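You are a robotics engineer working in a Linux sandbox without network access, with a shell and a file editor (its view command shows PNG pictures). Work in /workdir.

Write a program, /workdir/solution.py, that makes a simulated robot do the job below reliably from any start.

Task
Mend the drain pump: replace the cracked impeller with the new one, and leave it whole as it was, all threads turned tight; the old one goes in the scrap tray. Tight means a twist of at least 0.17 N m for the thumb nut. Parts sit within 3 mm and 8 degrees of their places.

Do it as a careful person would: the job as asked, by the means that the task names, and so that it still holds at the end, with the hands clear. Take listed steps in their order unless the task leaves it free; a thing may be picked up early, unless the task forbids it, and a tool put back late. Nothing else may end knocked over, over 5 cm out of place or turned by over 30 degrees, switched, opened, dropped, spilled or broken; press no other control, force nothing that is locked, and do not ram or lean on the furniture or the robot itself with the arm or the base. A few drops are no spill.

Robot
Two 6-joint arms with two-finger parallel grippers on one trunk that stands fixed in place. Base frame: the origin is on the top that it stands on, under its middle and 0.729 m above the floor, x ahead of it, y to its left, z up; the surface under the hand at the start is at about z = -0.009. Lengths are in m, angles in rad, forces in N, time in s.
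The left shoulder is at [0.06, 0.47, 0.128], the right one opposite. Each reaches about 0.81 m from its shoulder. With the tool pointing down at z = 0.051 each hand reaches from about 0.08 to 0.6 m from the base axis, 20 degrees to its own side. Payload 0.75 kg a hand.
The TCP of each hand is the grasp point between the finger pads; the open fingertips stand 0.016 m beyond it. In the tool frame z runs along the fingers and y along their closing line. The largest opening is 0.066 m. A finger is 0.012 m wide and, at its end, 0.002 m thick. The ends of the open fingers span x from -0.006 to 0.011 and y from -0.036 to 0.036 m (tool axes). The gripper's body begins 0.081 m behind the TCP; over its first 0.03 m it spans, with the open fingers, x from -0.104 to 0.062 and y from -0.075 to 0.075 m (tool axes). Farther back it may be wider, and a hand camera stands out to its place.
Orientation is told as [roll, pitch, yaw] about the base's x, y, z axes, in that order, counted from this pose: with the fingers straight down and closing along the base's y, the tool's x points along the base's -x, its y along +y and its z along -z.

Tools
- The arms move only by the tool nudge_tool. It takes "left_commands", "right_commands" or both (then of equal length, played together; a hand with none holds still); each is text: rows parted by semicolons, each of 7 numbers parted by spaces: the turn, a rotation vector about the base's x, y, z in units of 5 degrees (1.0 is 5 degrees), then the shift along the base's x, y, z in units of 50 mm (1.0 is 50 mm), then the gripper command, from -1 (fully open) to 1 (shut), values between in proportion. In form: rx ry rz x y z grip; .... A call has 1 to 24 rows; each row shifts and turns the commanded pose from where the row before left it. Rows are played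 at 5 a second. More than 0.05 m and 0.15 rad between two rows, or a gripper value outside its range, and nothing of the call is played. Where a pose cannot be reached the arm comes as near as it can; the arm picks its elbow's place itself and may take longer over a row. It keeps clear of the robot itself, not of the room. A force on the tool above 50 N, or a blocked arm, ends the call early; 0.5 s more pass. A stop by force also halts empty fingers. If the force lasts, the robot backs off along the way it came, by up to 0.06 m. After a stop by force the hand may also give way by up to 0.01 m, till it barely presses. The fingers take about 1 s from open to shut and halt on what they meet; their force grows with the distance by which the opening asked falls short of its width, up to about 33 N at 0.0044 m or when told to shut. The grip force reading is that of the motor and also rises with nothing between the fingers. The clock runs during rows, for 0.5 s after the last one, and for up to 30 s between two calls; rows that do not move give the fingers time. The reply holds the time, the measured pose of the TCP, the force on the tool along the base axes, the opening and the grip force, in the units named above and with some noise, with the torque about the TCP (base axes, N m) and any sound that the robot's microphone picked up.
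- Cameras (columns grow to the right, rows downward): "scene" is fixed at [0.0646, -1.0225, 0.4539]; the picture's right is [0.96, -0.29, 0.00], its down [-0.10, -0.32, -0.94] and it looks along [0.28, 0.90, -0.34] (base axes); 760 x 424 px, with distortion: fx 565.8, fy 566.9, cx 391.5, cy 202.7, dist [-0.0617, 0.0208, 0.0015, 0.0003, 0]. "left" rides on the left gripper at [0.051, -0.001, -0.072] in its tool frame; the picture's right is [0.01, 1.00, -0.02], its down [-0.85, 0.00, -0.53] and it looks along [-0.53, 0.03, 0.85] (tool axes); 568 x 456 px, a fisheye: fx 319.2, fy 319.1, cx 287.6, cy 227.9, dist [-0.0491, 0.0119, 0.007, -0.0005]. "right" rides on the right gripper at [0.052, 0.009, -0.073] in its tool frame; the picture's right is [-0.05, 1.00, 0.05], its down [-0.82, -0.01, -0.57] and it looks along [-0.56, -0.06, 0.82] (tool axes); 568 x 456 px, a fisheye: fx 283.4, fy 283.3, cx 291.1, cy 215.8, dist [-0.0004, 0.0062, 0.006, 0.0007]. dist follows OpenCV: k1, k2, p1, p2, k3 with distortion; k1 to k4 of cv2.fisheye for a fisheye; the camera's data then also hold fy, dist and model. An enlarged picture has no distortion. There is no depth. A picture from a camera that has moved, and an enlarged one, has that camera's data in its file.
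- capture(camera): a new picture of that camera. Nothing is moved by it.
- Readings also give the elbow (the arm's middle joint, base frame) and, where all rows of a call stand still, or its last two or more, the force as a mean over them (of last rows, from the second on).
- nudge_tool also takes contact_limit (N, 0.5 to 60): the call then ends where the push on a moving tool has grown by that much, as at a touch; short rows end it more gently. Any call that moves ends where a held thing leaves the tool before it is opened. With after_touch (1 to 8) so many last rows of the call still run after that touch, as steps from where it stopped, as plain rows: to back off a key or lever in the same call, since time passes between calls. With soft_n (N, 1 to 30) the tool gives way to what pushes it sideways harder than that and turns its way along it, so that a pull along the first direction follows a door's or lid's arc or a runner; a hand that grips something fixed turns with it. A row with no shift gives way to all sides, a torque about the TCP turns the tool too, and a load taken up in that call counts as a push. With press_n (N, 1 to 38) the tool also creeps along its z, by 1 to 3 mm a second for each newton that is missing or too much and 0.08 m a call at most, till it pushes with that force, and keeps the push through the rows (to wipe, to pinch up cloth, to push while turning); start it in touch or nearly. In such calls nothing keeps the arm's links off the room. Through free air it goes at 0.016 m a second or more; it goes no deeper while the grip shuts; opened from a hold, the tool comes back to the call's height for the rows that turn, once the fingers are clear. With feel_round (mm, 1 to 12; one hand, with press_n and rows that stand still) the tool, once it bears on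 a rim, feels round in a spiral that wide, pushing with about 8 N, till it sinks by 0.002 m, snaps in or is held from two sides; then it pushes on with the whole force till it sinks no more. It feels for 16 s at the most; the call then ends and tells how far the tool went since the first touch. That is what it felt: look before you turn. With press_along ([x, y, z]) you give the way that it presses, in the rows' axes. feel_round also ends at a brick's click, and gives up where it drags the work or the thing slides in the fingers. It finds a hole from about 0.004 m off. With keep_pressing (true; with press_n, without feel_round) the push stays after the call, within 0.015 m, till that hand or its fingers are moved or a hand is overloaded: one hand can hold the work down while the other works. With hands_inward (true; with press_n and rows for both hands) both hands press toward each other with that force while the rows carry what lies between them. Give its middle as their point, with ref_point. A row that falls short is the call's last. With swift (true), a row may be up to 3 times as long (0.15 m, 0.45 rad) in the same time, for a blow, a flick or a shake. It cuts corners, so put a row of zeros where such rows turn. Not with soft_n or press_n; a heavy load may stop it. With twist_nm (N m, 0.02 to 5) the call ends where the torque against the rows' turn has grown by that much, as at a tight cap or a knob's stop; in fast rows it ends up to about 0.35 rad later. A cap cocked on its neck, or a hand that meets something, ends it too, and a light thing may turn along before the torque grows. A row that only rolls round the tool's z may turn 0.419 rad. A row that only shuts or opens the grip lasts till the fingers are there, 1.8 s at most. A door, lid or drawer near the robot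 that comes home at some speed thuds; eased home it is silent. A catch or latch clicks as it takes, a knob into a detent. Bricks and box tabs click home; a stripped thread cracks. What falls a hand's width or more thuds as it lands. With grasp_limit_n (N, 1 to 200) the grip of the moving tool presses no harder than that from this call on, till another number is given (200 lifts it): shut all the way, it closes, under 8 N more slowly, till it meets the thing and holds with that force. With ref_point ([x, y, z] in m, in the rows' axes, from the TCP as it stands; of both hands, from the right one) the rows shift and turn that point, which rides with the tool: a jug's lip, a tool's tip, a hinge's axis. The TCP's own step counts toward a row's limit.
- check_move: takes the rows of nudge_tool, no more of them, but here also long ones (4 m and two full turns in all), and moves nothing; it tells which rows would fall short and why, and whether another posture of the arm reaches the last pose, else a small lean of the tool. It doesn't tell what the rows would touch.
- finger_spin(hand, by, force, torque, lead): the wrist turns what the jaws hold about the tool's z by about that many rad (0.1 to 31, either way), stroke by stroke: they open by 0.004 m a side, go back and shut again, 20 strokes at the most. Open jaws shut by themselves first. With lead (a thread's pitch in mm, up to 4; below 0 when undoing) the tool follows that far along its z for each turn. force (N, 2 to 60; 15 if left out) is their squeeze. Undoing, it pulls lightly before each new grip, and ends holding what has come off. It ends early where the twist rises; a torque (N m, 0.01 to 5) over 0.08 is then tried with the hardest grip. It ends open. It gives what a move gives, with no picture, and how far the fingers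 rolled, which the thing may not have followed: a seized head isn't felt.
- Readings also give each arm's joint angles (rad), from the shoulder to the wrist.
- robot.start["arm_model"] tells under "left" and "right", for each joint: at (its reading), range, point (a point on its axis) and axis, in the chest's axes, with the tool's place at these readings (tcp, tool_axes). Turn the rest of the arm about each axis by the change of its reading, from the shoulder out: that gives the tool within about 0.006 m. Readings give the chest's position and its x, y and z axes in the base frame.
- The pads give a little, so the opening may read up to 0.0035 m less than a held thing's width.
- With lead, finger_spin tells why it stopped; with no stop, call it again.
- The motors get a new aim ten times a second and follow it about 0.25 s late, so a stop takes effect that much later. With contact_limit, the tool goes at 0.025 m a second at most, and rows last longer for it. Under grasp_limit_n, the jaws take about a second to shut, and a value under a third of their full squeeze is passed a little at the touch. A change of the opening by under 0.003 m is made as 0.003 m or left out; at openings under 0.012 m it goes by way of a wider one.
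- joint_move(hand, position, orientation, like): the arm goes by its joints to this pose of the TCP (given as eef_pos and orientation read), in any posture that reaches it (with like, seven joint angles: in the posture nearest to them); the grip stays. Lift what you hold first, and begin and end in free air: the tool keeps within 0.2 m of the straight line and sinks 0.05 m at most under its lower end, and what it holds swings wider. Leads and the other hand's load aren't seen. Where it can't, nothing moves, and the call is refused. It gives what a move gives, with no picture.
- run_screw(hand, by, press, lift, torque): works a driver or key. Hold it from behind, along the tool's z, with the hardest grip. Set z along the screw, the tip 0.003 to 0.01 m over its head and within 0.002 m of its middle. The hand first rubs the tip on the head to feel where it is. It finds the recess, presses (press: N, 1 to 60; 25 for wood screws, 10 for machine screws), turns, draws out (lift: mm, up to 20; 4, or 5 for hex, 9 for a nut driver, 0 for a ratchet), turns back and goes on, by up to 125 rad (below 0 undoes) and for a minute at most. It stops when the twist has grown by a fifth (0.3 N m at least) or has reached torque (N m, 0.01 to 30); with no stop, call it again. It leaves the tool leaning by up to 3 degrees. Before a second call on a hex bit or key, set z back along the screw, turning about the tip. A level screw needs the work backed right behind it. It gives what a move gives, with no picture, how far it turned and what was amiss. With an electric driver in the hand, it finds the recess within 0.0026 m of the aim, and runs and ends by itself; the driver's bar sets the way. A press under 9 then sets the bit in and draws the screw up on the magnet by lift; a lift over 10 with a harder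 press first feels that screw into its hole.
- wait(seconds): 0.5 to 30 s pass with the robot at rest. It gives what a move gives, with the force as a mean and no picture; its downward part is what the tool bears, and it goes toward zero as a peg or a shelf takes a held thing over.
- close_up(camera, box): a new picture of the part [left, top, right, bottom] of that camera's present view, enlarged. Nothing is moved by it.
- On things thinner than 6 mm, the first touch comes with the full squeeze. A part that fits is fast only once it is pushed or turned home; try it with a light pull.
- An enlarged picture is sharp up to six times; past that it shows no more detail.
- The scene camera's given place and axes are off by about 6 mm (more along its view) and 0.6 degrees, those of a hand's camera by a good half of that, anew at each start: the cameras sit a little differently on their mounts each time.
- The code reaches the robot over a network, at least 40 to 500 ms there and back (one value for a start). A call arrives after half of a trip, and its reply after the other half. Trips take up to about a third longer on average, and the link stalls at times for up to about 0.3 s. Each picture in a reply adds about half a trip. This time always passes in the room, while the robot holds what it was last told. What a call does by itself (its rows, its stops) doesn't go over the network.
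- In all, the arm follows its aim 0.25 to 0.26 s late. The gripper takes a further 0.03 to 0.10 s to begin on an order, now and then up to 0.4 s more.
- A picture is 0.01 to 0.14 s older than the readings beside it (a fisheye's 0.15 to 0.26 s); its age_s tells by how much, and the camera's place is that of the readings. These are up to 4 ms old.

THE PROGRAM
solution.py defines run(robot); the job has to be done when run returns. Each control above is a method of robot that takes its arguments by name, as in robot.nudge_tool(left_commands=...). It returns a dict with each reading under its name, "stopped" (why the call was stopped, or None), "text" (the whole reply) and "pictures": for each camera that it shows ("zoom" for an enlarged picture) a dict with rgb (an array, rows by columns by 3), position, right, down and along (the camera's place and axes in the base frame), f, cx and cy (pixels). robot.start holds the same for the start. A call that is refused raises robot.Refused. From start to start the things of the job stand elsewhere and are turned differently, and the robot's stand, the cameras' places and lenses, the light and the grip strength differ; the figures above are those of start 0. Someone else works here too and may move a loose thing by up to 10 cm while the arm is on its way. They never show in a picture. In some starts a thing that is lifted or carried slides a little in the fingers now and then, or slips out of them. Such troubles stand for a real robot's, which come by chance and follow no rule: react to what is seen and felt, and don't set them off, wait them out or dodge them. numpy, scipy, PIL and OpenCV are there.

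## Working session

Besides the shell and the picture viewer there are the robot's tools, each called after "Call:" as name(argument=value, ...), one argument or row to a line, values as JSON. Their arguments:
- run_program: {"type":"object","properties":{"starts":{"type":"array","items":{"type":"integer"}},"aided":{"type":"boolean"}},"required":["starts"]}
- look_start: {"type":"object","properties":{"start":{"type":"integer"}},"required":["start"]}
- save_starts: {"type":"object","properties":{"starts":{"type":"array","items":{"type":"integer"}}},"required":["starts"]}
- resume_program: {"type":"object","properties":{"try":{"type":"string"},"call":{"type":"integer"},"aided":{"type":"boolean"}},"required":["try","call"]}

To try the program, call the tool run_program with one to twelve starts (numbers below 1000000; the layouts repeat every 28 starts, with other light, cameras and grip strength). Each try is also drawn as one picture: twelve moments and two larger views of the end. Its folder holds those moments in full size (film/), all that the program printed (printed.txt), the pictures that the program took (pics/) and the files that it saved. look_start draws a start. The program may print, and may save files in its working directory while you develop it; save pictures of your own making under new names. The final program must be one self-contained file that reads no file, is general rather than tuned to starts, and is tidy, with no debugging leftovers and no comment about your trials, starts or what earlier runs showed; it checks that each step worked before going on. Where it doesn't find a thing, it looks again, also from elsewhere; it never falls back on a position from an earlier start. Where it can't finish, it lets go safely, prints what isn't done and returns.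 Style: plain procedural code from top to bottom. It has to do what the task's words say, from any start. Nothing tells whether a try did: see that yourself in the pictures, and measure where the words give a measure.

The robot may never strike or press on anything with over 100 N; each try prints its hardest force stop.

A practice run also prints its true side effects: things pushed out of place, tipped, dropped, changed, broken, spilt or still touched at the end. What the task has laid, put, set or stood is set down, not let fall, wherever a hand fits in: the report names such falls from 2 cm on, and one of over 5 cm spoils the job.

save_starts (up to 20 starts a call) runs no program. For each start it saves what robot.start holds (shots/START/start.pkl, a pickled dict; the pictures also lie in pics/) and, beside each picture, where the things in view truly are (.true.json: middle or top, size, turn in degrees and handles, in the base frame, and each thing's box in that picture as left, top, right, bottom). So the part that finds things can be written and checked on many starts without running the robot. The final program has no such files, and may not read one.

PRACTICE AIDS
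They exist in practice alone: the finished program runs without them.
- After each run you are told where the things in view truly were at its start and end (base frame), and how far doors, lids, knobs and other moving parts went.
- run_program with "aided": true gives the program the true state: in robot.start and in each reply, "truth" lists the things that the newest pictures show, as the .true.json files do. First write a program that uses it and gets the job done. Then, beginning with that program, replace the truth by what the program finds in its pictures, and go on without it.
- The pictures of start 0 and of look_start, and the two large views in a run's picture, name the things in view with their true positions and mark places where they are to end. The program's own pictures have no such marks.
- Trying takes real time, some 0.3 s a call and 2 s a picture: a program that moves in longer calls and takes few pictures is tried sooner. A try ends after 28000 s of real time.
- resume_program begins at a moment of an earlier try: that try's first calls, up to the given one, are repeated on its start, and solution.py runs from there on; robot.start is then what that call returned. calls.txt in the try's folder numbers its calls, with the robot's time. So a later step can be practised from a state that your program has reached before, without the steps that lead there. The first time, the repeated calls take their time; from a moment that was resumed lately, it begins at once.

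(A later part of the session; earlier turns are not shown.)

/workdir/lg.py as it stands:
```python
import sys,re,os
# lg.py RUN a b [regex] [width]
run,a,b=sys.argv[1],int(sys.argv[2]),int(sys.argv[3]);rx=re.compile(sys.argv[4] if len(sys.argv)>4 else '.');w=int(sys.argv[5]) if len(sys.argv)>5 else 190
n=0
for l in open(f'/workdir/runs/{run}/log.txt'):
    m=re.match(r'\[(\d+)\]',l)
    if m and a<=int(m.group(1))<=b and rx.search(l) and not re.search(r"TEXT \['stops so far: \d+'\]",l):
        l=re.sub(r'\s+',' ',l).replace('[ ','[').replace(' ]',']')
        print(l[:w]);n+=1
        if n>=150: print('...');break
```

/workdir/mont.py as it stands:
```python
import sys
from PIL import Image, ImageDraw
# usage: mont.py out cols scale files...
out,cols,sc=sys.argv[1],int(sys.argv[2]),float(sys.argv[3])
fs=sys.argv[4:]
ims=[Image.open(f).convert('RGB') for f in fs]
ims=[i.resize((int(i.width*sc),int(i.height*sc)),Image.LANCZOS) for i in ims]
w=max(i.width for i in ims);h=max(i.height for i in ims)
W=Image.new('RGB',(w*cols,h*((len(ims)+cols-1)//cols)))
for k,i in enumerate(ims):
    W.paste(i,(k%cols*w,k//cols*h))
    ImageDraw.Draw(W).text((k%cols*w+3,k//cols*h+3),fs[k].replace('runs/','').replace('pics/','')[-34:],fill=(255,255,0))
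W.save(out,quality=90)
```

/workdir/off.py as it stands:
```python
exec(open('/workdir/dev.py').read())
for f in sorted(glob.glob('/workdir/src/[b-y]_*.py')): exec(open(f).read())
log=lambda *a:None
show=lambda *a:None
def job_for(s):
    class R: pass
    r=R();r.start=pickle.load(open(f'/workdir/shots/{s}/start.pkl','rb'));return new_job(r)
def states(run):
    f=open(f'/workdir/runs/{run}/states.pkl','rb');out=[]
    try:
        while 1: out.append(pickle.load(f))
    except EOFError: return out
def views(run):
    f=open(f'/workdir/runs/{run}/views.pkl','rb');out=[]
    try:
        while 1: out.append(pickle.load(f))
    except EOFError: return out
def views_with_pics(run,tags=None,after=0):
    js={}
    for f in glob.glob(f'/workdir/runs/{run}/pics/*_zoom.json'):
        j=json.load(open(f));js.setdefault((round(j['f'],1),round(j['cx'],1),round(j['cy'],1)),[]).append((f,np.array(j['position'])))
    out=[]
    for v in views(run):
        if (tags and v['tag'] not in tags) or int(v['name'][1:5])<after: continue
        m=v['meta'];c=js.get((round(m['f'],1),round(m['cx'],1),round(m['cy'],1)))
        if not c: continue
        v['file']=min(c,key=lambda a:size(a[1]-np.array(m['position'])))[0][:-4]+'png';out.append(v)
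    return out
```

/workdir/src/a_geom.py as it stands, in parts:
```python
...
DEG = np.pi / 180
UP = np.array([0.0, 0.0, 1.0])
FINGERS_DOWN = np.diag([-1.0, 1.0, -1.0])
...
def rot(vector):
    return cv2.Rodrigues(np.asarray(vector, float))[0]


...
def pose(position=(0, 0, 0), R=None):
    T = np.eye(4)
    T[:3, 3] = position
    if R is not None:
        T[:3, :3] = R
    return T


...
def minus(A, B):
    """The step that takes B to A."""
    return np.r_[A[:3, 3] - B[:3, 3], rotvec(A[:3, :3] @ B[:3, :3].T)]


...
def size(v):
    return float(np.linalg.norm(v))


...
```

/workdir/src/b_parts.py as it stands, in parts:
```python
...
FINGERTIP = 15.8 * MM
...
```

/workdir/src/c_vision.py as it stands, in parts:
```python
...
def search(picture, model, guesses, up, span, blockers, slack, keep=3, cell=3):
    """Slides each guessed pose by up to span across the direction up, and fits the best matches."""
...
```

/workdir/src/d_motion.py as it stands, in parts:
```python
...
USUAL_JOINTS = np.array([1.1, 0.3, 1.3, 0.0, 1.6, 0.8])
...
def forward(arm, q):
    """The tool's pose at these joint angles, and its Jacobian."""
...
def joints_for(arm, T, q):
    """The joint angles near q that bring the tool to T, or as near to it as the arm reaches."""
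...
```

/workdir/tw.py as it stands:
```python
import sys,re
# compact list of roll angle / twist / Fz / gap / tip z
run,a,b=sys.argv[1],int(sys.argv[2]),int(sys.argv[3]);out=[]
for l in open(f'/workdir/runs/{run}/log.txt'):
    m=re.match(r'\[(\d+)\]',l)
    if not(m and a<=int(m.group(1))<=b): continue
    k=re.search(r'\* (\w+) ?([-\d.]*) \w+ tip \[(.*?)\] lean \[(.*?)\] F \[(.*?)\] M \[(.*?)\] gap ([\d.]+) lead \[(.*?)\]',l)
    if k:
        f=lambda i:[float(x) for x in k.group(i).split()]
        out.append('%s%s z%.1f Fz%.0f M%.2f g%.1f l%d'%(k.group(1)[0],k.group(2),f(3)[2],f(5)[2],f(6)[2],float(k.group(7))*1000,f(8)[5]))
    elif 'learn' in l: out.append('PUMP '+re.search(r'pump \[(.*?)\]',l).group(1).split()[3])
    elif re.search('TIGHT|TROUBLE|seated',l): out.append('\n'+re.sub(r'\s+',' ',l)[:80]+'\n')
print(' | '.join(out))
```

```bash
cd /workdir && python3 lg.py 029_start4 0 200; grep -E "seated (left|right) nut" runs/028_start{9,14,24,0,19}/log.txt | awk -F'[][]' '$2<260{n=split($4,a," "); printf "%s%s:%s ", ($1!=p?"\n"$1:""), $2, a[3]; p=$1}'
```

```text
[120] * roll -1.89 left tip [-4.4 51.5 126.1] lean [0.1 -0.1] F [1. -2.3 0.8] M [0.22 0.07 -0.46] gap 0.021 lead [-5. -4. 5. -3. -8. 19.] 
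[121] * roll -1.10 left tip [2.7 51.8 126.2] lean [0.5 -0.9] F [3.2 -0.9 0.7] M [0.23 0.29 -0.28] gap 0.021 lead [5. -4. 5. -4. -1. 14.] 
[122] * roll -0.31 left tip [6.3 53.4 126.2] lean [1.2 -0.7] F [1.8 1.3 -0.3] M [0.08 0.04 -0.46] gap 0.021 lead [8. -5. 5. 0. -4. 18.] 
[123] * roll 0.47 left tip [9.2 56.2 126.] lean [1.9 -0.1] F [3.2 -4.1 3.] M [0.14 0.21 -0.5] gap 0.021 lead [9. -3. 1. 9. -4. 20.] 
[124] * roll 1.26 left tip [8.2 58.4 126.1] lean [1.7 0.6] F [0.9 0.3 -0.2] M [-0.18 -0.04 -0.37] gap 0.021 lead [8. -4. 2. 6. -9. 18.] 
[125] * roll 2.04 left tip [3.9 59.6 126.2] lean [1.1 1.2] F [-2.6 7.9 -4.4] M [-0.07 -0.06 -0.35] gap 0.021 lead [4. -5. 3. 4. -16. 20.] 
[126] * roll 2.84 left tip [2.7 59.1 126.8] lean [0.9 1.1] F [1.5 -2.1 0.8] M [0.16 0.03 -0.02] gap 0.021 lead [4. -4. 4. 6. -13. 4.] 
[128] * roll -2.64 left tip [-1.4 60. 125.6] lean [-0.1 1.4] F [-0.9 3.2 -0.9] M [-0.09 -0.02 0.04] gap 0.035 lead [-1. -4. -4. -4. -10. -13.] 
[129] saw d0129_001_left_nut score 0.10 362 
[129] seated left nut 0.10 [-2.98 0.29 7.78] yaw 15.6 tilt 1.0 
[130] saw d0130_002_pump score 0.18 429 

runs/028_start9/log.txt:41:-0.11 50:0.06 60:0.55 65:1.71 70:2.2 75:3.26 80:4.18 87:5.13 92:5.38 98:5.56 124:-0.2 133:-0.23 143:0.76 149:1.62 155:2.46 162:3.34 164:3.4 170:4.22 175:4.92 180:5.28 186:5.49 
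runs/028_start14/log.txt:41:0.21 50:-0.35 62:0.5 67:1.12 74:2.19 79:2.94 87:3.85 93:4.67 98:4.54 125:-0.04 134:-0.1 143:0.58 148:1.56 153:2.24 161:3.03 167:4.11 173:4.78 179:4.98 
runs/028_start24/log.txt:41:-0.22 50:-0.14 61:0.79 66:1.61 71:2.35 77:3.09 83:4.1 91:4.71 97:4.88 125:-0.13 132:-0.05 143:0.75 153:1.53 159:2.17 168:3.2 181:3.95 187:4.69 192:4.99 199:5.14 
runs/028_start0/log.txt:41:-0.14 49:-0.12 62:0.55 70:1.4 76:2.32 82:3.2 87:4.04 89:4.14 97:4.73 105:4.59 136:-0.04 145:0.15 160:1.16 165:1.95 170:2.41 175:3.55 180:4.57 187:4.77 192:4.83 
runs/028_start19/log.txt:41:0.08 51:-0.18 65:0.66 72:1.59 84:2.67 95:3.44 102:4.39 109:5.16 115:5.12 143:-0.06 152:-0.26 162:0.72 169:1.75 174:2.52 180:3.46 189:4.09 196:5.28 202:5.29 209:5.28 
```

```bash
cd /workdir && ls runs/028_start4/film; python3 - <<'E'
from PIL import Image
import glob
fs=sorted(glob.glob('/workdir/runs/028_start4/film/*.png'))
ims=[Image.open(f).convert('RGB') for f in fs]
print(ims[0].size)
W=Image.new('RGB',(1200,800))
for k,(i,box) in enumerate([(0,(150,40,400,290)),(1,(40,30,290,280)),(3,(100,50,400,350)),(4,(130,100,380,350)),(7,(130,100,380,350)),(11,(0,10,250,260))]):
    W.paste(ims[i].crop(box).resize((400,400),Image.LANCZOS),(k%3*400,k//3*400))
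W.save('/workdir/v/a.jpg',quality=90)
E
python3 - <<'E'
exec(open('/workdir/off.py').read())
j=job_for(0);m=j['arms']['left']['model']
for k in ('at','range','point','axis','tcp'): print(k,np.round(m[k],3).tolist())
E
```

```text
00_0s.png
01_19s.png
02_42s.png
03_64s.png
04_81s.png
05_98s.png
06_111s.png
07_135s.png
08_164s.png
09_194s.png
10_230s.png
11_258s.png
(640, 400)
at [1.103, 0.747, 0.0, 0.321, 0.002, 2.097, 1.096]
range [[-3.054, 3.054], [-1.815, 1.222], [0.0, 0.0], [0.035, 3.107], [-3.054, 3.054], [-1.833, 2.199], [-3.054, 3.054]]
point [[0.06, 0.47, -0.048], [0.06, 0.47, 0.0], [0.06, 0.47, 0.0], [0.172, 0.249, 0.18], [0.251, 0.093, 0.276], [0.29, 0.014, 0.324], [0.289, 0.016, 0.22]]
axis [[0.0, 0.0, -1.0], [0.892, 0.451, 0.0], [0.0, 0.0, 0.0], [0.892, 0.451, 0.0], [-0.395, 0.782, -0.482], [0.893, 0.45, -0.002], [0.012, -0.02, 1.0]]
tcp [0.288, 0.018, 0.124]
```

View /workdir/v/a.jpg

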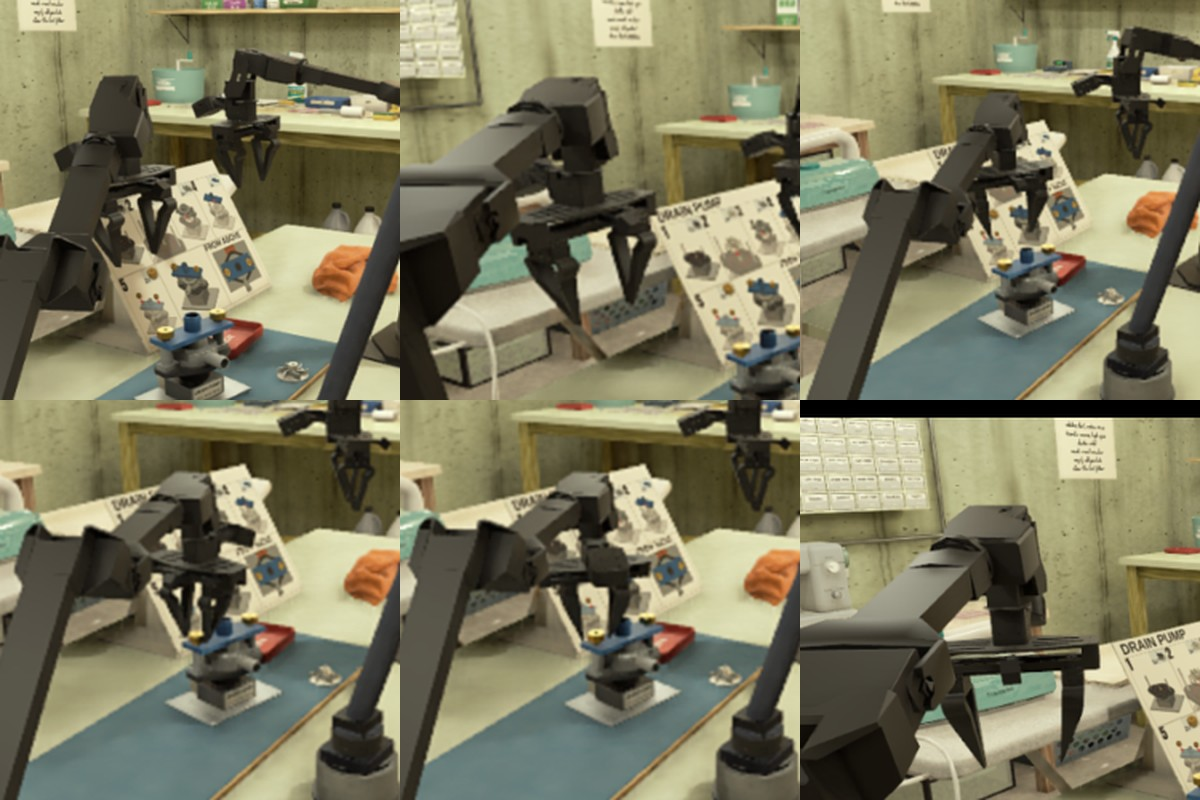

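```bash
cd /workdir && cat > lift.py <<'E'
import sys,re
for run in sys.argv[1:]:
    print('==',run);cur=[];tag=''
    for l in open(f'/workdir/runs/{run}/log.txt'):
        if 'CHECKPOINT' in l: tag=l.split()[2]
        m=re.search(r'(creep|drive) \[(.*?)\] .*? F \[(.*?)\]',l)
        if m:
            miss=[float(x) for x in m.group(2).split()];F=[float(x) for x in m.group(3).split()]
            cur.append((m.group(1)[0],miss[2],F[2]))
        elif cur:
            if cur[0][1]>3: print(tag,' '.join('%s%.0f:%.0f'%c for c in cur))
            cur=[]
E
python3 lift.py 028_start{9,14,24,0,19}
python3 - <<'E'
exec(open('/workdir/off.py').read())
j=job_for(0);arm=j['arms']['left'];R=j['arms']['right']
for px,py in((.21,.04),(.29,-.08),(.21,-.08),(.29,.04),(.25,-.02)):
  for yaw,lean in((60,48),(50,48),(70,48)):
    q=USUAL_JOINTS.copy()
    for s in np.linspace(0,1,12):
        T=pose((px+.019,py+.036,.075),rot(UP*(-.7+(yaw*DEG+.7)*s))@rot((0,lean*DEG*s,0))@FINGERS_DOWN)@pose((0,0,-FINGERTIP))
        q=joints_for(arm,T,q)
    print(px,py,yaw,lean,q.round(2),size(minus(forward(arm,q)[0],T))<1e-4)
E
```

```text
== 028_start9
s0 c10:-3 c5:-3 c0:-4
s1 c5:-2 c4:-3 c2:-2 c-1:-3
s2 c16:-3 c9:-3 c4:-3 c2:-2 c-1:-3
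s3 c60:-4 c55:-4 c49:-5 c43:-3 c37:-4 c30:-4 c23:-4 c16:-4 c8:-3 c2:-4 c2:-2 c1:-4 c-4:-3
s4 d21:-14 d21:-10 d21:-12 d21:-14 d20:-15 d20:-14 d18:-15 d14:-17 d14:-16 d12:-17 d4:-16 d-7:-15
== 028_start14
s0 c4:0 c4:-2 c3:-3 c-2:-3
s1 c5:-1 c4:-3 c2:-3 c-1:-3
s2 c19:-0 c16:-4 c10:-4 c2:-3 c-1:-3
s3 c53:-1 c49:-3 c44:-4 c37:-3 c32:-4 c25:-4 c19:-2 c14:-2 c5:-3 c0:-3
s4 d20:-8 d19:-8 d17:-5 d17:-7 d15:-9 d14:-10 d-4:-2
== 028_start24
s0 c3:-2 c3:-2 c0:-2
s1 c8:-2 c3:-2 c-0:-3
s2 c18:-2 c15:-3 c8:-3 c3:-3 c0:-3
s3 c54:-2 c51:-4 c46:-4 c38:-2 c32:-4 c27:-3 c20:-4 c14:-3 c8:-3 c3:-3 c0:-2
s4 d22:-12 d22:-10 d22:-12 d22:-13 d22:-12 d19:-14 d15:-14 d13:-16 d5:-15 d-3:-15
== 028_start0
s0 c6:-1 c4:-1 c2:-3 c-0:-2
s1 c3:-2 c3:-2 c-1:-3
s2 c18:-1 c11:-2 c3:-3 c2:-2 c1:-3
s3 c54:-2 c50:-4 c46:-4 c40:-4 c34:-3 c23:-3 c19:-2 c12:-2 c6:-2 c1:-2 c1:-1 c1:-2
s4 d22:-11 d22:-5 d22:-8 d22:-11 d22:-13 d20:-15 d18:-16 d16:-14 d12:-16 d5:-16 d-0:-15
== 028_start19
s0 c5:-3 c2:-3 c0:-3
s1 c5:-4 c2:-3 c-1:-3
s2 c22:-4 c13:-4 c6:-4 c2:-3 c-0:-3
s3 c60:-3 c54:-3
r3.1 c58:-2 c56:-2 c49:-3 c44:-3 c37:-4 c30:-3 c25:-3 c17:-4 c10:-4 c0:-2
s4 d19:-4 d17:-3 d17:-4 d15:-3 d13:-6 d9:-5 d3:-3 d-1:-2
0.21 0.04 60 48 [0.8  0.22 2.03 1.07 0.96 1.16] True
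0.21 0.04 50 48 [0.78 0.29 1.92 0.98 1.1  1.11] True
0.21 0.04 70 48 [0.83 0.15 2.13 1.17 0.8  1.21] True
0.29 -0.08 60 48 [0.85 0.62 1.35 0.93 1.07 1.46] True
0.29 -0.08 50 48 [0.84 0.72 1.18 0.89 1.25 1.41] True
0.29 -0.08 70 48 [0.87 0.54 1.5  0.98 0.88 1.52] True
0.21 -0.08 60 48 [0.98 0.47 1.62 1.01 0.9  1.43] True
0.21 -0.08 50 48 [0.96 0.55 1.48 0.95 1.08 1.37] True
0.21 -0.08 70 48 [1.02 0.41 1.73 1.07 0.73 1.5 ] True
0.29 0.04 60 48 [0.66 0.38 1.78 0.97 1.1  1.19] True
0.29 0.04 50 48 [0.66 0.46 1.64 0.9  1.25 1.14] True
0.29 0.04 70 48 [0.68 0.31 1.9  1.06 0.94 1.24] True
0.25 -0.02 60 48 [0.83 0.41 1.72 1.01 0.99 1.3 ] True
0.25 -0.02 50 48 [0.82 0.49 1.59 0.94 1.16 1.24] True
0.25 -0.02 70 48 [0.86 0.34 1.84 1.09 0.83 1.35] True
```

```bash
cd /workdir && python3 lg.py 028_start19 278 296 '^(?!.*(saw|glide))' 150;  python3 lg.py 028_start19 427 460 '^(?!.*(saw|creep|settle))' 130; python3 lg.py 028_start19 345 372 '^(?!.*(saw|settle|drive))' 130; python3 lg.py 028_start19 0 35 'locate';  python3 lg.py 028_start14 760 850 'seated|learn' 110
```

```text
[278] creep [0.7 -0.1 1.2 -0.8 2.4 -2.3] behind 0.0 F [-0.2 -1.4 2.] 
[278] settle [0.7 -0.1 1.2 -0.8 2.4 -2.3] 
[279] * shut left tip [0.2 -2.4 92.7] lean [2.4 -15.3] F [-1.2 1. 1.2] M [-0.04 -0.04 0.04] gap 0.042 lead [-5. 3. 13. 4. -4. -2.] 
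[281] creep [0.5 -1.1 60.5 -4.5 -4.1 1.9] behind 4.7 F [0. 0. -3.2] 
[282] creep [0.4 -0.3 54.1 -4.1 -5.1 1.3] behind 4.3 F [0.1 0.7 -3.3] 
[283] TEXT ['stopped in row 4 (left hand): the held thing left the tool; the commanded pose is now the measured one'] 
[283] TROUBLE housing stopped in row 4 (left hand): the held thing left the tool; the commanded pose is now the measured one 
[283] CHECKPOINT r3.1 real 630 s 
[291] learn left True chi 4.0 pump [0.2538 -0.0662 0.014 0.2186] scale 0.9965 [-13. -7. 4. 49. -33. -89.] 
[292] seated housing 0.82 [-0.03 0.06 -0.06] yaw 0.0 tilt 0.2 
[292] way housing [-2.018 -1.224 0.281 0.] usual -1.22 
[295] learn left True chi 3.8 pump [0.2524 -0.0651 0.0142 0.2208] scale 0.9961 [-12. -7. 5. 50. -33. -87.] 
[296] seated housing 0.84 [0.14 -0.12 0.55] yaw 0.0 tilt 0.1 
[428] * shut left tip [-17. 194.5 26.2] lean [5.4 -14.5] F [-0.8 0.6 3.2] M [-0.14 0.15 0.05] gap 0.0429 lead [-5. 9. 6. -2. -3. -
[429] glide left miss [0. -0.7 -1.4] lead [-1. -1. -1. 1. 1. -1.] [-4. -15. -6. 1. 3. -4.] trim [1. 1. -0. -1. -2. 1.] 
[430] hold housing [-0.5 0.5 -0.1 0.4 -2.8 1.8] 
[431] TEXT ['stopped in row 6 (left hand): the held thing left the tool; the commanded pose is now the measured one'] 
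[431] TROUBLE housing stopped in row 6 (left hand): the held thing left the tool; the commanded pose is now the measured one 
[431] CHECKPOINT r6.1 real 889 s 
[435] glide left miss [0.4 -0.5 0.4] lead [0.2 -1. -1. -0.1 1. -1.] [0. -10. -7. 2. 3. -6.] trim [1. 0. 1. -1. -2. 2.] 
[436] glide left miss [-1.4 -0.2 2.] lead [-1. 1. -1. 1. 1. -1.] [-7. 11. -5. 1. -0. -9.] trim [1. 1. 2. -0. -1. 2.] 
[439] learn left True chi 3.3 pump [0.2537 -0.0663 0.0143 0.2102] scale 0.9973 [-12. -7. 3. 50. -32. -87.] 
[440] seated housing 0.18 [-6.66 7.13 2.93] yaw -0.4 tilt 3.3 
[441] seated housing 0.14 [5.28 1.96 15.13] yaw 3.4 tilt 4.4 
[442] seated housing 0.14 [5.98 6.85 23.98] yaw 2.5 tilt 4.8 
[443] seated housing 0.13 [-4.17 2.76 23.22] yaw -2.6 tilt 0.8 
[444] seated housing 0.11 [-3.44 -6.35 26.63] yaw 1.8 tilt 1.7 
[445] seated housing 0.12 [-3.06 -4.85 42.76] yaw 1.9 tilt 1.6 
[446] seated housing 0.12 [-2.92 -3.62 47.64] yaw -1.9 tilt 3.0 
[447] seated housing 0.13 [-3.36 -3.43 55.33] yaw -2.4 tilt 5.9 
[448] glide left miss [1.4 0.2 0.5] lead [-1. -1. 1. 1. -1. 1.] [-1. -12. 13. 3. -5. -2.] trim [0. 1. 3. -0. -2. 1.] 
[450] locate housing 0.87 [0.2022 0.1095 0.0185] yaw 12.6 tilt 5.3 
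[450] way housing [9.753 -1.215 0.281 0.015] usual -1.21 
[451] glide left miss [-2.2 1.7 -1.7] lead [1. 1. 1. -1. -1. 1.] [1. 11. -0. -3. 1. 1.] trim [1. 1. 4. 0. -3. -1.] 
[453] locate housing 0.84 [0.2012 0.1111 0.0186] yaw 12.6 tilt 5.3 
[459] * shut left tip [-17.1 181.5 31.3] lean [7.5 -15.7] F [0.3 0.7 6.1] M [-0.02 -0.28 0.05] gap 0.0423 lead [4. 8. 8. -1. -0. 1
[460] glide left miss [-1.2 -0.2 -0.1] lead [1. -1. -1. 1. 1. -1.] [4. -12. -3. -8. -8. 11.] trim [0. 1. 1. -0. -2. -3.] 
[353] hold old impeller [-0.1 0.5 0. 1.3 -4.3 -5.1] 
[354] glide right miss [-1.1 0.4 -4.2] lead [-1. -1. 1. 1. 1. 1.] [-7. -11. -4. 1. 6. 12.] trim [-5. -4. 10. 9. -14. -0.] 
[356] locate tray 0.91 [0.3154 -0.2793 0.003] yaw -0.3 tilt 11.2 
[357] glide right miss [-1.6 -0.1 -1.8] lead [1. 1. 1. 0.9 -1. -1.] [-2. 5. 6. 7. -3. -13.] trim [-6. -4. 7. 9. -12. 2.] 
[358] hold old impeller [-0. -0. 0.1 0.9 -0.4 -3.2] 
[359] creep [0.5 -0.7 -19.9 7.3 0.4 -12.7] behind 0.0 F [0.5 0.5 1.8] 
[360] creep [0.3 -1.2 -10.6 5.6 0.8 -12.4] behind 0.7 F [0.4 0.4 1.6] 
[361] creep [1. -0.6 -2.9 7.4 -1.5 -15.2] behind 0.0 F [1.4 0.8 1.2] 
[362] creep [-0.2 0. -1.2 7.4 -1.4 -15.1] behind 0.8 F [0.9 2.2 1.9] 
[363] creep [0.1 0.5 -0.2 7.5 -1.4 -15.1] behind 1.0 F [0.3 1.9 2.] 
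[364] creep [-0.2 0. -19.1 6. 0.9 -15.] behind 0.0 F [0.7 0.4 1.6] 
[365] creep [-0.8 0.2 -18.3 6. 1. -17.] behind 1.7 F [-2. -0.7 8.4] 
[366] creep [-0.9 0.1 -18.3 4.1 1.4 -16.9] behind 4.1 F [-2.4 -1.2 16.2] 
[366] set down [1. -0.1 -1.7] 
[368] glide right miss [1.4 -1.8 -0.9] lead [-0.4 -1. -1. 1. 1. -1.] [-1. -10. -10. 13. 5. -13.] trim [-8. -6. 5. 10. -13. -0.] 
[369] locate old impeller 0.82 [0.3091 -0.2792 0.0165] yaw 1.4 tilt 0.1 
[369] CHECKPOINT s5 real 769 s 
[369] way new impeller [9.6 -0.987 0. 0.017] usual 1.41 
[371] glide right miss [-2.7 3.7 -1.7] lead [1. 1. 1. -1. -1. 1.] [15. 8. 15. -33. 20. 30.] trim [-8. -5. 5. 14. -11. -2.] 
[372] locate new impeller 0.82 [0.1194 -0.1097 0.0142] yaw 20.0 tilt 25.8 
[22] locate new impeller 0.82 [0.1173 -0.1096 0.012] yaw 20.2 tilt 26.6 
[25] locate tray 0.83 [0.3228 -0.2756 0.0063] yaw 0.4 tilt 3.1 
[769] learn left True chi 28.8 pump [0.2207 -0.023 0.0128 -0.0989] scale 0.9240 [-7. -12. 4. 48. -11. -20.] 
[770] seated left nut 0.79 [0.62 1.31 -1.75] yaw -152.8 tilt 0.3 
[779] learn left True chi 47.4 pump [0.2182 -0.0262 0.0131 -0.0987] scale 0.9245 [-7. -13. 3. 50. -11. -20.] 
[780] seated left nut 0.75 [1.2 1.6 -0.16] yaw -153.2 tilt 0.7 
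[783] learn left True chi 9.4 pump [0.22 -0.023 0.0131 -0.0939] scale 0.9244 [-8. -13. 3. 51. -11. -20.] 
[784] seated left nut 0.87 [1.02 0.32 -0.74] yaw -153.0 tilt 0.6 
[794] seated left nut 0.93 [1.78 0.96 -1.19] yaw -152.9 tilt 0.4 
[815] learn left True chi 2.3 pump [0.2146 -0.0207 0.013 -0.2369] scale 0.9246 [-8. -13. 3. 51. -11. -20.] 
[822] learn left True chi 6.6 pump [0.2143 -0.0202 0.013 -0.2388] scale 0.9247 [-7. -14. 3. 52. -11. -20.] 
[849] learn left True chi 20.5 pump [0.2127 -0.0221 0.013 -0.2455] scale 0.9249 [-7. -14. 3. 53. -11. -19.] 
[850] seated left nut 0.81 [1.14 0.98 -0.31] yaw 174.5 tilt 0.6 
```

```bash
cd /workdir && python3 tw.py 028_start14 540 850 | sed 's/ l-\?[0-9]*//g; s/ Fz/ F/g' | cut -c1-2600; python3 mont.py v/a.jpg 3 0.7 runs/028_start14/d0769* runs/028_start14/d077* runs/028_start14/d0849*  runs/028_start19/d0356* runs/028_start19/d0369*
```

```text
r2.60 z120.6 F0 M0.02 g34.4 | s z119.1 F-0 M0.06 g20.5 | p12 z119.0 F12 M-0.04 g20.5 | r2.55 z119.0 F11 M0.06 g20.5 | r2.36 z119.2 F15 M0.07 g20.5 | r2.15 z119.1 F14 M0.08 g20.5 | r1.96 z119.1 F14 M0.07 g20.5 | r1.76 z119.0 F11 M0.11 g20.5 | r1.55 z118.8 F13 M0.06 g20.5 | r1.36 z118.7 F12 M0.06 g20.5 | r1.15 z118.6 F13 M0.03 g20.5 | r0.95 z118.6 F11 M0.06 g20.5 | r0.75 z118.8 F12 M0.09 g20.5 | r0.55 z118.7 F12 M0.09 g20.5 | r0.35 z118.7 F11 M0.09 g20.5 | r0.15 z118.8 F13 M0.10 g20.5 | r-0.05 z118.7 F13 M0.08 g20.5 | r-0.25 z118.6 F13 M0.03 g20.5 | r-0.45 z118.6 F11 M0.05 g20.5 | r-0.65 z118.5 F14 M0.06 g20.5 | r-0.85 z118.4 F13 M0.05 g20.5 | r-1.05 z118.3 F11 M0.04 g20.5 | r-1.24 z118.1 F11 M0.06 g20.5 | r-1.45 z118.0 F12 M0.05 g20.5 | r-1.65 z118.2 F13 M0.08 g20.5 | r-1.84 z118.2 F12 M0.05 g20.5 | r-2.05 z117.9 F12 M0.08 g20.5 | r-2.25 z117.8 F11 M0.07 g20.5 | r-2.44 z117.8 F11 M0.09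 g20.5 | r-2.64 z117.7 F12 M0.10 g20.5 | r-2.85 z118.0 F11 M0.05 g20.5 | r2.64 z119.1 F-0 M-0.01 g34.6 | 
[575] seatedeft nut 0.94 [-0.94 3.09 -0.04] yaw 59.3 tilt 0.3 
 | PUMP -0.0003 | 
[577] seatedeft nut 0.94 [-0.02 0.4 -0.19] yaw 58.9 tilt 0.2 
 | s z118.9 F-0 M0.04 g20.5 | p12 z119.0 F13 M-0.04 g20.5 | r2.60 z118.9 F12 M0.07 g20.5 | r2.40 z118.9 F12 M0.05 g20.5 | r2.20 z118.9 F12 M0.01 g20.5 | r2.00 z118.9 F14 M0.03 g20.5 | r1.80 z118.9 F13 M0.14 g20.5 | r1.74 z118.8 F11 M0.13 g20.5 | r1.70 z118.8 F13 M0.14 g20.5 | r1.65 z118.8 F12 M0.19 g20.5 | r1.60 z118.8 F13 M0.19 g20.5 | r1.55 z118.7 F12 M0.22 g20.5 | r1.50 z118.7 F13 M0.27 g20.5 | r1.45 z118.9 F13 M0.26 g20.5 | PUMP 0.0071 | r1.40 z118.6 F12 M0.29 g20.5 | r1.36 z118.5 F14 M0.31 g20.6 | r1.31 z118.5 F12 M0.29 g20.6 | r1.25 z118.4 F14 M0.35 g20.6 | r1.21 z118.3 F13 M0.42 g20.6 | PUMP 0.0045 | r1.16 z118.2 F13 M0.38 g20.6 | r1.10 z118.0 F14 M0.41 g20.6 | r1.05 z117.6 F14 M0.43 g20.8 | r1.01 z117.0 F11 M0.40 g20.9 | r0.95 z115.9 F12 M0.35 g21.1 | PUMP -0.0134 | r0.90 z115.1 F10 M0.33 g21.4 | r0.85 z114.8 F10 M0.30 g21.5 | r0.81 z114.7 F10 M0.26 g21.7 | r0.75 z114.2 F10 M0.28 g21.8 | r0.70 z113.8 F9 M0.28 g21.8 | PUMP -0.0182 | r0.65 z113.4 F10 M0.26 g22.0 | r0.60 z113.2 F6 M0.12 g22.0 | r0.40 z113.1 F11 M0.11 g22.0 | r0.20 z112.9 F7 M0.16 g22.0 | r0.15 z112.9 F6 M0.16 g22.0 | r0.10 z112.9 F9 M0.15 g22.0 | r0.05 z112.8 F12 M0.17 g22.0 | r-0.00 z112.8 F10 M0.18 g22.0 | r-0.06 z112.9 F9 M0.17 g22.0 | r-0.11 z112.8 F6 M0.09 g22.0 | r-0.31 z112.6 F9 M0.19 g21.8 | r-0.35 z112.9 F9 M0.18 g21.8 | r-0.40 z112.9 F9 M0.17 g21.8 | r-0.45 z112.9 F8 M0.17 g21.7 | r-0.50 z112.5 F10 M0.21 g21.6 | r-0.56 z112.6 F9 M0.14 g21.4 | r-0.61 z112.8 F8 M0.07 g20.8 | r-0.80 z112.9 F10 M0.19 g20.4 | r-0.85 z113.0 F10 M0.18 g20.4 | r-0.90 z112.9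 F10 M0.24 g20.4 | PUMP -0.0214 | r-0.95 z112.9 F9 M0.28 g20.4 | r-1.00 z113.0 F9 M0.29 g20.4 | r-1.05 z113.0 F11 M0.31 g20.4 | r-1.10 z113.0 F10 M0.32 g20.4 | r-1.14 z113.0 F10 M0.40 g20.4 | PUMP -0.0236 | r-1.20 z112.9 F12 M0.38 g20.5 | r-1.24 z112.9 F9 M0.42 g20.5 | r-1.29 z112.8 F9 M0.41 g20.5 | r-1.34 z112.9 F9 M0.46 g20.5 | r-1.39 z112.8 F12 M0.45 g20.5 | PUMP -0.0266 | r-1.44 z113.2 F6 M0.35 g20.5 | r-1.50 z113.0 F7 M0.34 g20.5 | r-1.54 z113.0 F7 M0.39 g20.5 | r-1.59 z113.0 F8 M0.39 g20.5 | r-1.64 z113.0 F7 M0.44 g20.5 | PUMP -0.0341 | r-1.69 z112.9 F8 M0.43 g20.5 | r-1.74 z112.9 F6 M0.46 g20.5 | r-1.79 z112.8 F6 M0.47 g20.5 | r-1.84 z113.0 F6 M0.41 g20.5 | r-1.89 z113.0 F7 M0.48 g20.6 | PUMP -0.0908 | p24 z112.8 F21 M0.00 g20.6 | r-1.93 z112.8 F24 M0.49 g20.5 | r-1.98 z112.8 F22 M0.53 g20.6 | r-2.03 z112.8 F21 M0.51 g20.6 | 
[766] TIGHT 0.143 friction 0.060 
 | PUMP -0.0989 | 
[770] seatedeft nut 0.79 [ 0.62 1.31 -1.75] yaw -152.8 tilt 0.3 
 | 
[770] TROUBLEeft nut theeft nut does not sit in its place 
 | PUMP -0.0987 | 
[780] seatedeft nut 0.75 [ 1.2 1.6 -0.16] yaw -153.2 tilt 0.7 
 | PUMP -0.0939 | 
[784] seatedeft nut 0.87 [ 1.02 0.32 -0.74] yaw -153.0 tilt 0.6 
 | r2.64 z115.3 F-0 M-0.07 g34.6 | 
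[794] seatedeft nut 0.93 [ 1.78 0.96 -1.19] yaw -152.9 tilt 0.4 
 | r2.83 z115.6 F0 M-0.05 g34.6 | s z118.7 F1 M-0.20 g20.6 | p12 z117.9 F14 M-0.10 g20.6 | r2.79 z116.9 F14 M0.12 g20.5 | r2.59 z115.8 F13 M0.43 g20.6 | r2.54 z112.6 F10 M0.46 g20.8 | r2.48 z112.2 F6 M0.31 g20.8 | r2.44 z112.2 F6 M0.31 g20.8 | r2.39 z112.2 F6 M0.28 g20.8 | PUMP -0.2369 | p24 z112.5 F25 M-0.06 g20.6 | r2.35 z112.5 F23 M0.33 g20.6 | r2.30 z112.5 F26 M0.32 g20.8 | r2.26 z112.4 F29 M0.31 g20.8 | r2.21 z112.4 F25 M0.32 g20.6 | r2.16 z112.4 F26 M0.34 g20.6 | PUMP -0.2388 | r2.10 z112.6 F26 M0.39 g20.6 | r2.06 z112.6 F27 M0.47 g20.6 | r2.01 z112.5 F26 M0.47 g20.6 | r1.96 z112.4 F27 M0.64 g20.6 | 
[846] TIGHT 0.197 friction 0.080 
 | PUMP -0.2455 | 
[850] seatedeft nut 0.81 [ 1.14 0.98 -0.31] yaw 174.5 tilt 0.6 
```

View /workdir/v/a.jpg

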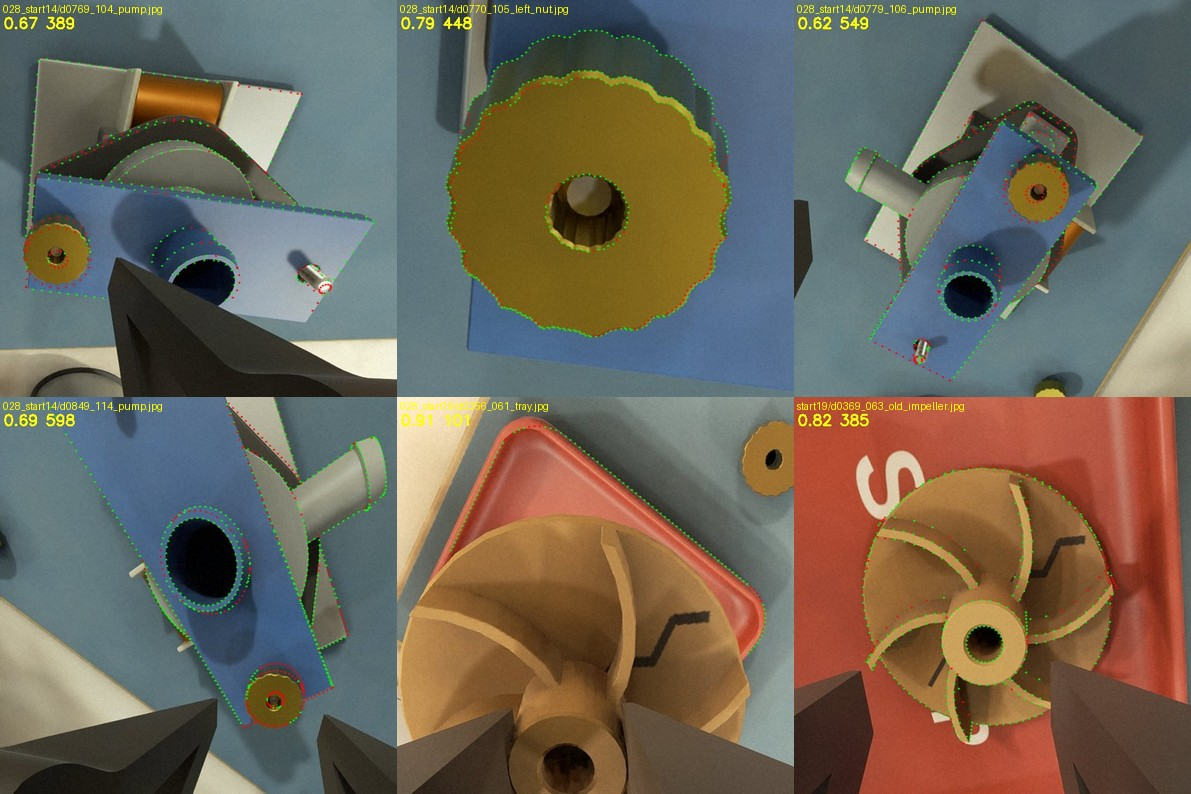

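```bash
cd /workdir && cat plot.py | head -40; cat > tq.py <<'E'
import sys,re,numpy as np,cv2
# plots twist, gap, tip z against wrist angle for each slow stroke
panels=[]
for run in sys.argv[1:]:
    cur=[];last='';strokes=[]
    for l in open(f'/workdir/runs/{run}/log.txt'):
        k=re.search(r'\[(\d+)\].*\* roll ([-\d.]*) \w+ tip \[(.*?)\] lean \[(.*?)\] F \[(.*?)\] M \[(.*?)\] gap ([\d.]+)',l)
        if k and float(k.group(7))<.028:
            f=lambda i:[float(x) for x in k.group(i).split()]
            cur.append((float(k.group(2)),f(6)[2],float(k.group(7))*1000,f(3)[2],int(k.group(1))))
        m=re.search(r'seated (\w+) nut ([\d.]+) \[(.*?)\] yaw ([-\d.]+)',l)
        if m:
            now='%s h%s y%s'%(m.group(1)[0],m.group(3).split()[2],m.group(4))
            if len(cur)>3 and max(c[1] for c in cur)>.2: panels.append((run[:3]+'/'+run[9:]+' %d'%cur[0][4],last,now,np.array(cur)))
            cur=[];last=now
W=np.full((200*((len(panels)+3)//4),1400,3),255,np.uint8)
for i,(t,a,b,c) in enumerate(panels):
    im=W[i//4*200:i//4*200+200,i%4*350:i%4*350+350];x=(10+(3-c[:,0])*55)
    for v in np.arange(0,.71,.1): cv2.line(im,(0,int(190-v*230)),(350,int(190-v*230)),(225,225,225))
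    for v in range(7): cv2.line(im,(10+v*55,30),(10+v*55,200),(225,225,225))
    for y,col in((190-c[:,1]*230,(0,0,255)),(120-(c[:,2]-c[0,2])*20,(255,0,0)),(190-(c[:,3]-112)*10,(0,150,0))):
        cv2.polylines(im,[np.c_[x,y].astype(np.int32)],False,col,1,cv2.LINE_AA)
    cv2.putText(im,t,(3,12),0,.42,(0,0,0));cv2.putText(im,a+' > '+b,(3,26),0,.42,(0,0,0))
cv2.imwrite('/workdir/v/a.png',W)
E
ls runs | tail -22 | tr '\n' ' '; python3 tq.py 027_start27 028_start9 028_start14 028_start19
```

```text
import numpy as np,cv2
COL=[(0,0,255),(0,150,0),(255,0,0),(0,160,255),(200,0,200),(0,0,0)]
def panel(Y,title,w=420,h=200,X=None):
    im=np.full((h,w,3),255,np.uint8);Y=np.asarray(Y,float);lo,hi=Y.min(),Y.max()+1e-9
    for k in range(0,len(Y),10): cv2.line(im,(int(10+k*(w-20)/len(Y)),0),(int(10+k*(w-20)/len(Y)),h),(220,220,220))
    for j in range(Y.shape[1]):
        P=np.c_[10+np.arange(len(Y))*(w-20)/len(Y),h-8-(Y[:,j]-lo)/(hi-lo)*(h-28)].astype(np.int32);cv2.polylines(im,[P],False,COL[j],1,cv2.LINE_AA)
    cv2.putText(im,'%s [%.1f, %.1f]'%(title,lo,hi),(5,12),0,.42,(0,0,0));return im
014_start27 014_start4 014_start8 015_start27 016_start27 018_start27 019_start27 020_start27 021_start27 022_start27 023_start27 024_start27 025_start27 026_start27 027_start27 028_start0 028_start14 028_start19 028_start24 028_start4 028_start9 029_start4 
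```

View /workdir/v/a.png

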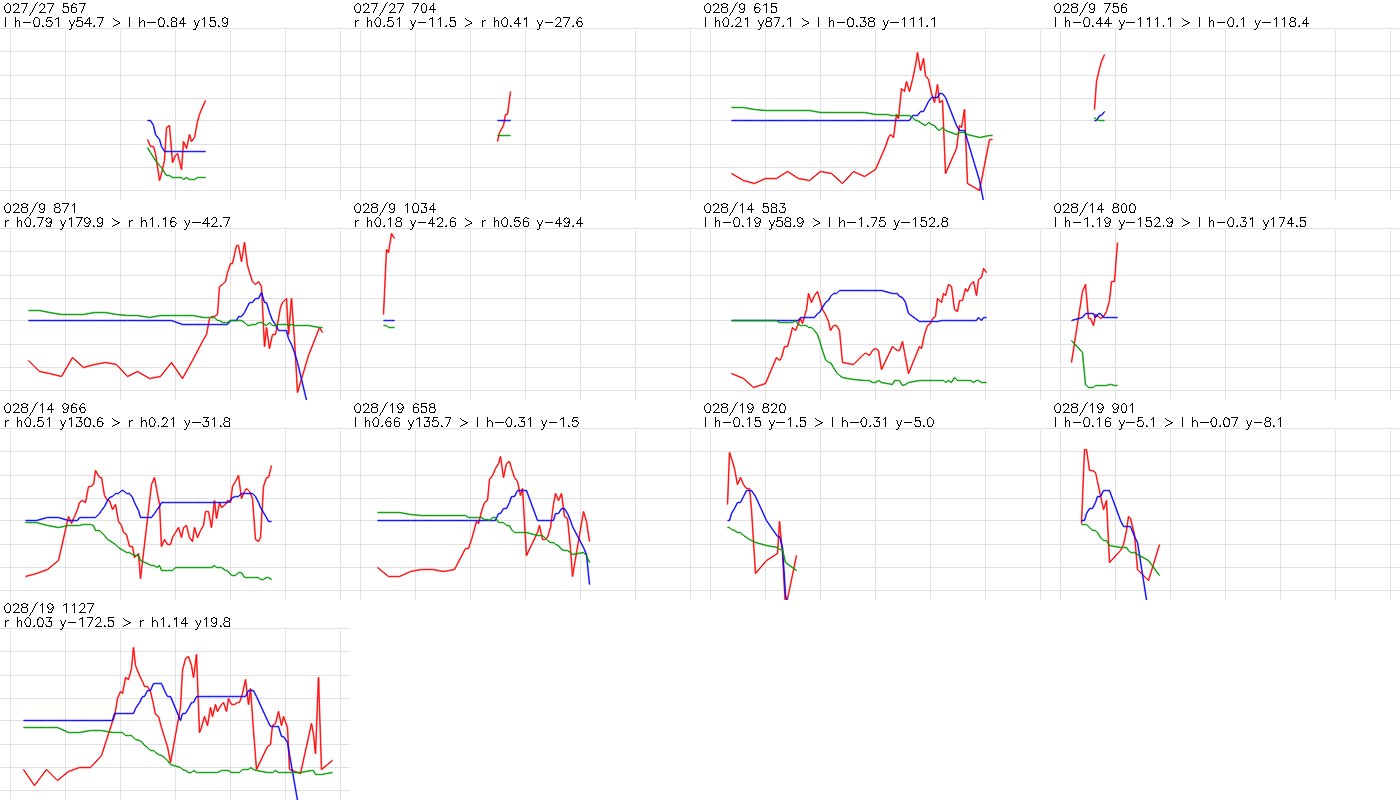

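```bash
cd /workdir && cat > solution.py <<'E'
def run(robot):
    print([k for k in robot.start])
    print([l[:150] for l in robot.start["text"].split("\n") if not l.startswith(("left_","right_e","right_j","chest"))])
    r=robot.wait(seconds=1)
    print([l[:150] for l in r["text"].split("\n") if not l.startswith(("left_","right_","chest"))])
E
```

```text
(no output)
```

Call:
resume_program(
  try="028_start0",
  call=325,
)

```text
start 0: the program ran to its end; ended at 616 s after 1 calls; force stops 0; side effects: dp motor was pushed out of place; dp worn was dropped, not set down; picture: runs/030_start0/film.png
truly, at the start (base frame, m): new impeller middle [0.29, -0.18, 0.013], turned 11.0 degrees; pump housing middle [0.254, -0.04, 0.086], turned -79.0 degrees; inlet cover middle [0.27, -0.037, 0.119], turned -79.0 degrees; thumb nut middle [0.261, 0.012, 0.119], turned -79.0 degrees; thumb nut middle [0.28, -0.086, 0.119], turned -79.0 degrees; scrap top [0.377, -0.286, 0.006], turned 91.0 degrees; pump motor middle [0.275, -0.036, 0.063], turned -79.0 degrees; leaflet middle [0.566, -0.348, 0.123], turned -84.0 degrees; scrap tray middle [0.377, -0.286, 0.013], turned 91.0 degrees; pump repair board middle [0.267, -0.044, -0.003], turned -82.0 degrees; cream pillowcase middle [0.813, -0.352, 0.154], its own corners [[0.67, -0.188, 0.151], [0.672, -0.195, 0.153], [0.67, -0.194, 0.154], [0.677, -0.189, 0.155]], 28% lying open; orange t-shirt middle [0.385, -0.699, 0.017], its own corners (two of the hem, then the upper outer ends) [[0.404, -0.704, -0.008], [0.362, -0.652, -0.008], [0.335, -0.619, -0.004], [0.461, -0.761, -0.008]], the middle of its top edge [0.368, -0.586, -0.008], 24% lying open; ironing board middle [0.803, -0.257,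 -0.291], turned -82.0 degrees; empty jar middle [0.572, -0.685, 0.049], turned 53.0 degrees
truly, at the end (base frame, m): new impeller middle [0.29, -0.18, 0.013], turned 11.0 degrees; pump housing middle [0.174, 0.147, 0.021], turned -80.0 degrees; inlet cover middle [0.269, 0.185, 0.018], turned -80.0 degrees; thumb nut middle [0.341, 0.117, 0.01], turned 133.0 degrees; thumb nut middle [0.392, -0.134, 0.01], turned 158.0 degrees; cracked impeller middle [0.4, -0.353, 0.079], turned -88.0 degrees; leaflet middle [0.571, -0.348, 0.123], turned -84.0 degrees; pump motor middle [0.405, -0.351, 0.06], turned -85.0 degrees; cream pillowcase middle [0.814, -0.352, 0.154], its own corners [[0.671, -0.188, 0.151], [0.672, -0.195, 0.153], [0.67, -0.194, 0.155], [0.678, -0.189, 0.155]], 28% lying open; ironing board middle [0.803, -0.257, -0.29], turned -82.0 degrees; canning jar middle [0.418, 0.467, 0.047], turned -130.0 degrees; empty jar middle [0.572, -0.685, 0.049], turned 53.0 degrees; orange t-shirt middle [0.385, -0.699, 0.017], its own corners (two of the hem, then the upper outer ends) [[0.404, -0.704, -0.008], [0.362, -0.652, -0.008], [0.335, -0.619, -0.004], [0.461, -0.761, -0.008]], the middle of its top edge [0.368, -0.586, -0.008], 24% lying open; pump repair board middle [0.267, -0.043, -0.003], turned -82.0 degrees
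truly, parts that move: iron heat dial turns from 0 (shut) to 270 (open) degrees: 0 at the start, 0 to 0 on the way, 0 at the end
['stopped', 'text', 'clock', 'left_eef_pos', 'left_orientation', 'left_contact_force', 'left_ft_torque', 'left_finger_gap', 'left_finger_force', 'left_joint angles', 'left_elbow', 'right_eef_pos', 'right_orientation', 'right_contact_force', 'right_ft_torque', 'right_finger_gap', 'right_finger_force', 'right_joint angles', 'right_elbow', "right joints allow a turn about the tool's z of", 'chest position', 'chest axes', 'stopped in row 14 (right hand)', 'pictures', 'arm_model']
['clock: 613.8', 'right_orientation: [0.028, -0.031, 1.41]', 'right_contact_force: [1.1, 0.7, 2.8]', 'right_ft_torque: [0.03, 0.06, -0.01]', 'right_finger_gap: 0.0', 'right_finger_force: 25.0', "right joints allow a turn about the tool's z of: [4.189, -1.92]", 'stopped in row 14 (right hand): the held thing left the tool; the commanded pose is now the measured one']
['clock: 615.8', 'heard: thud']
```

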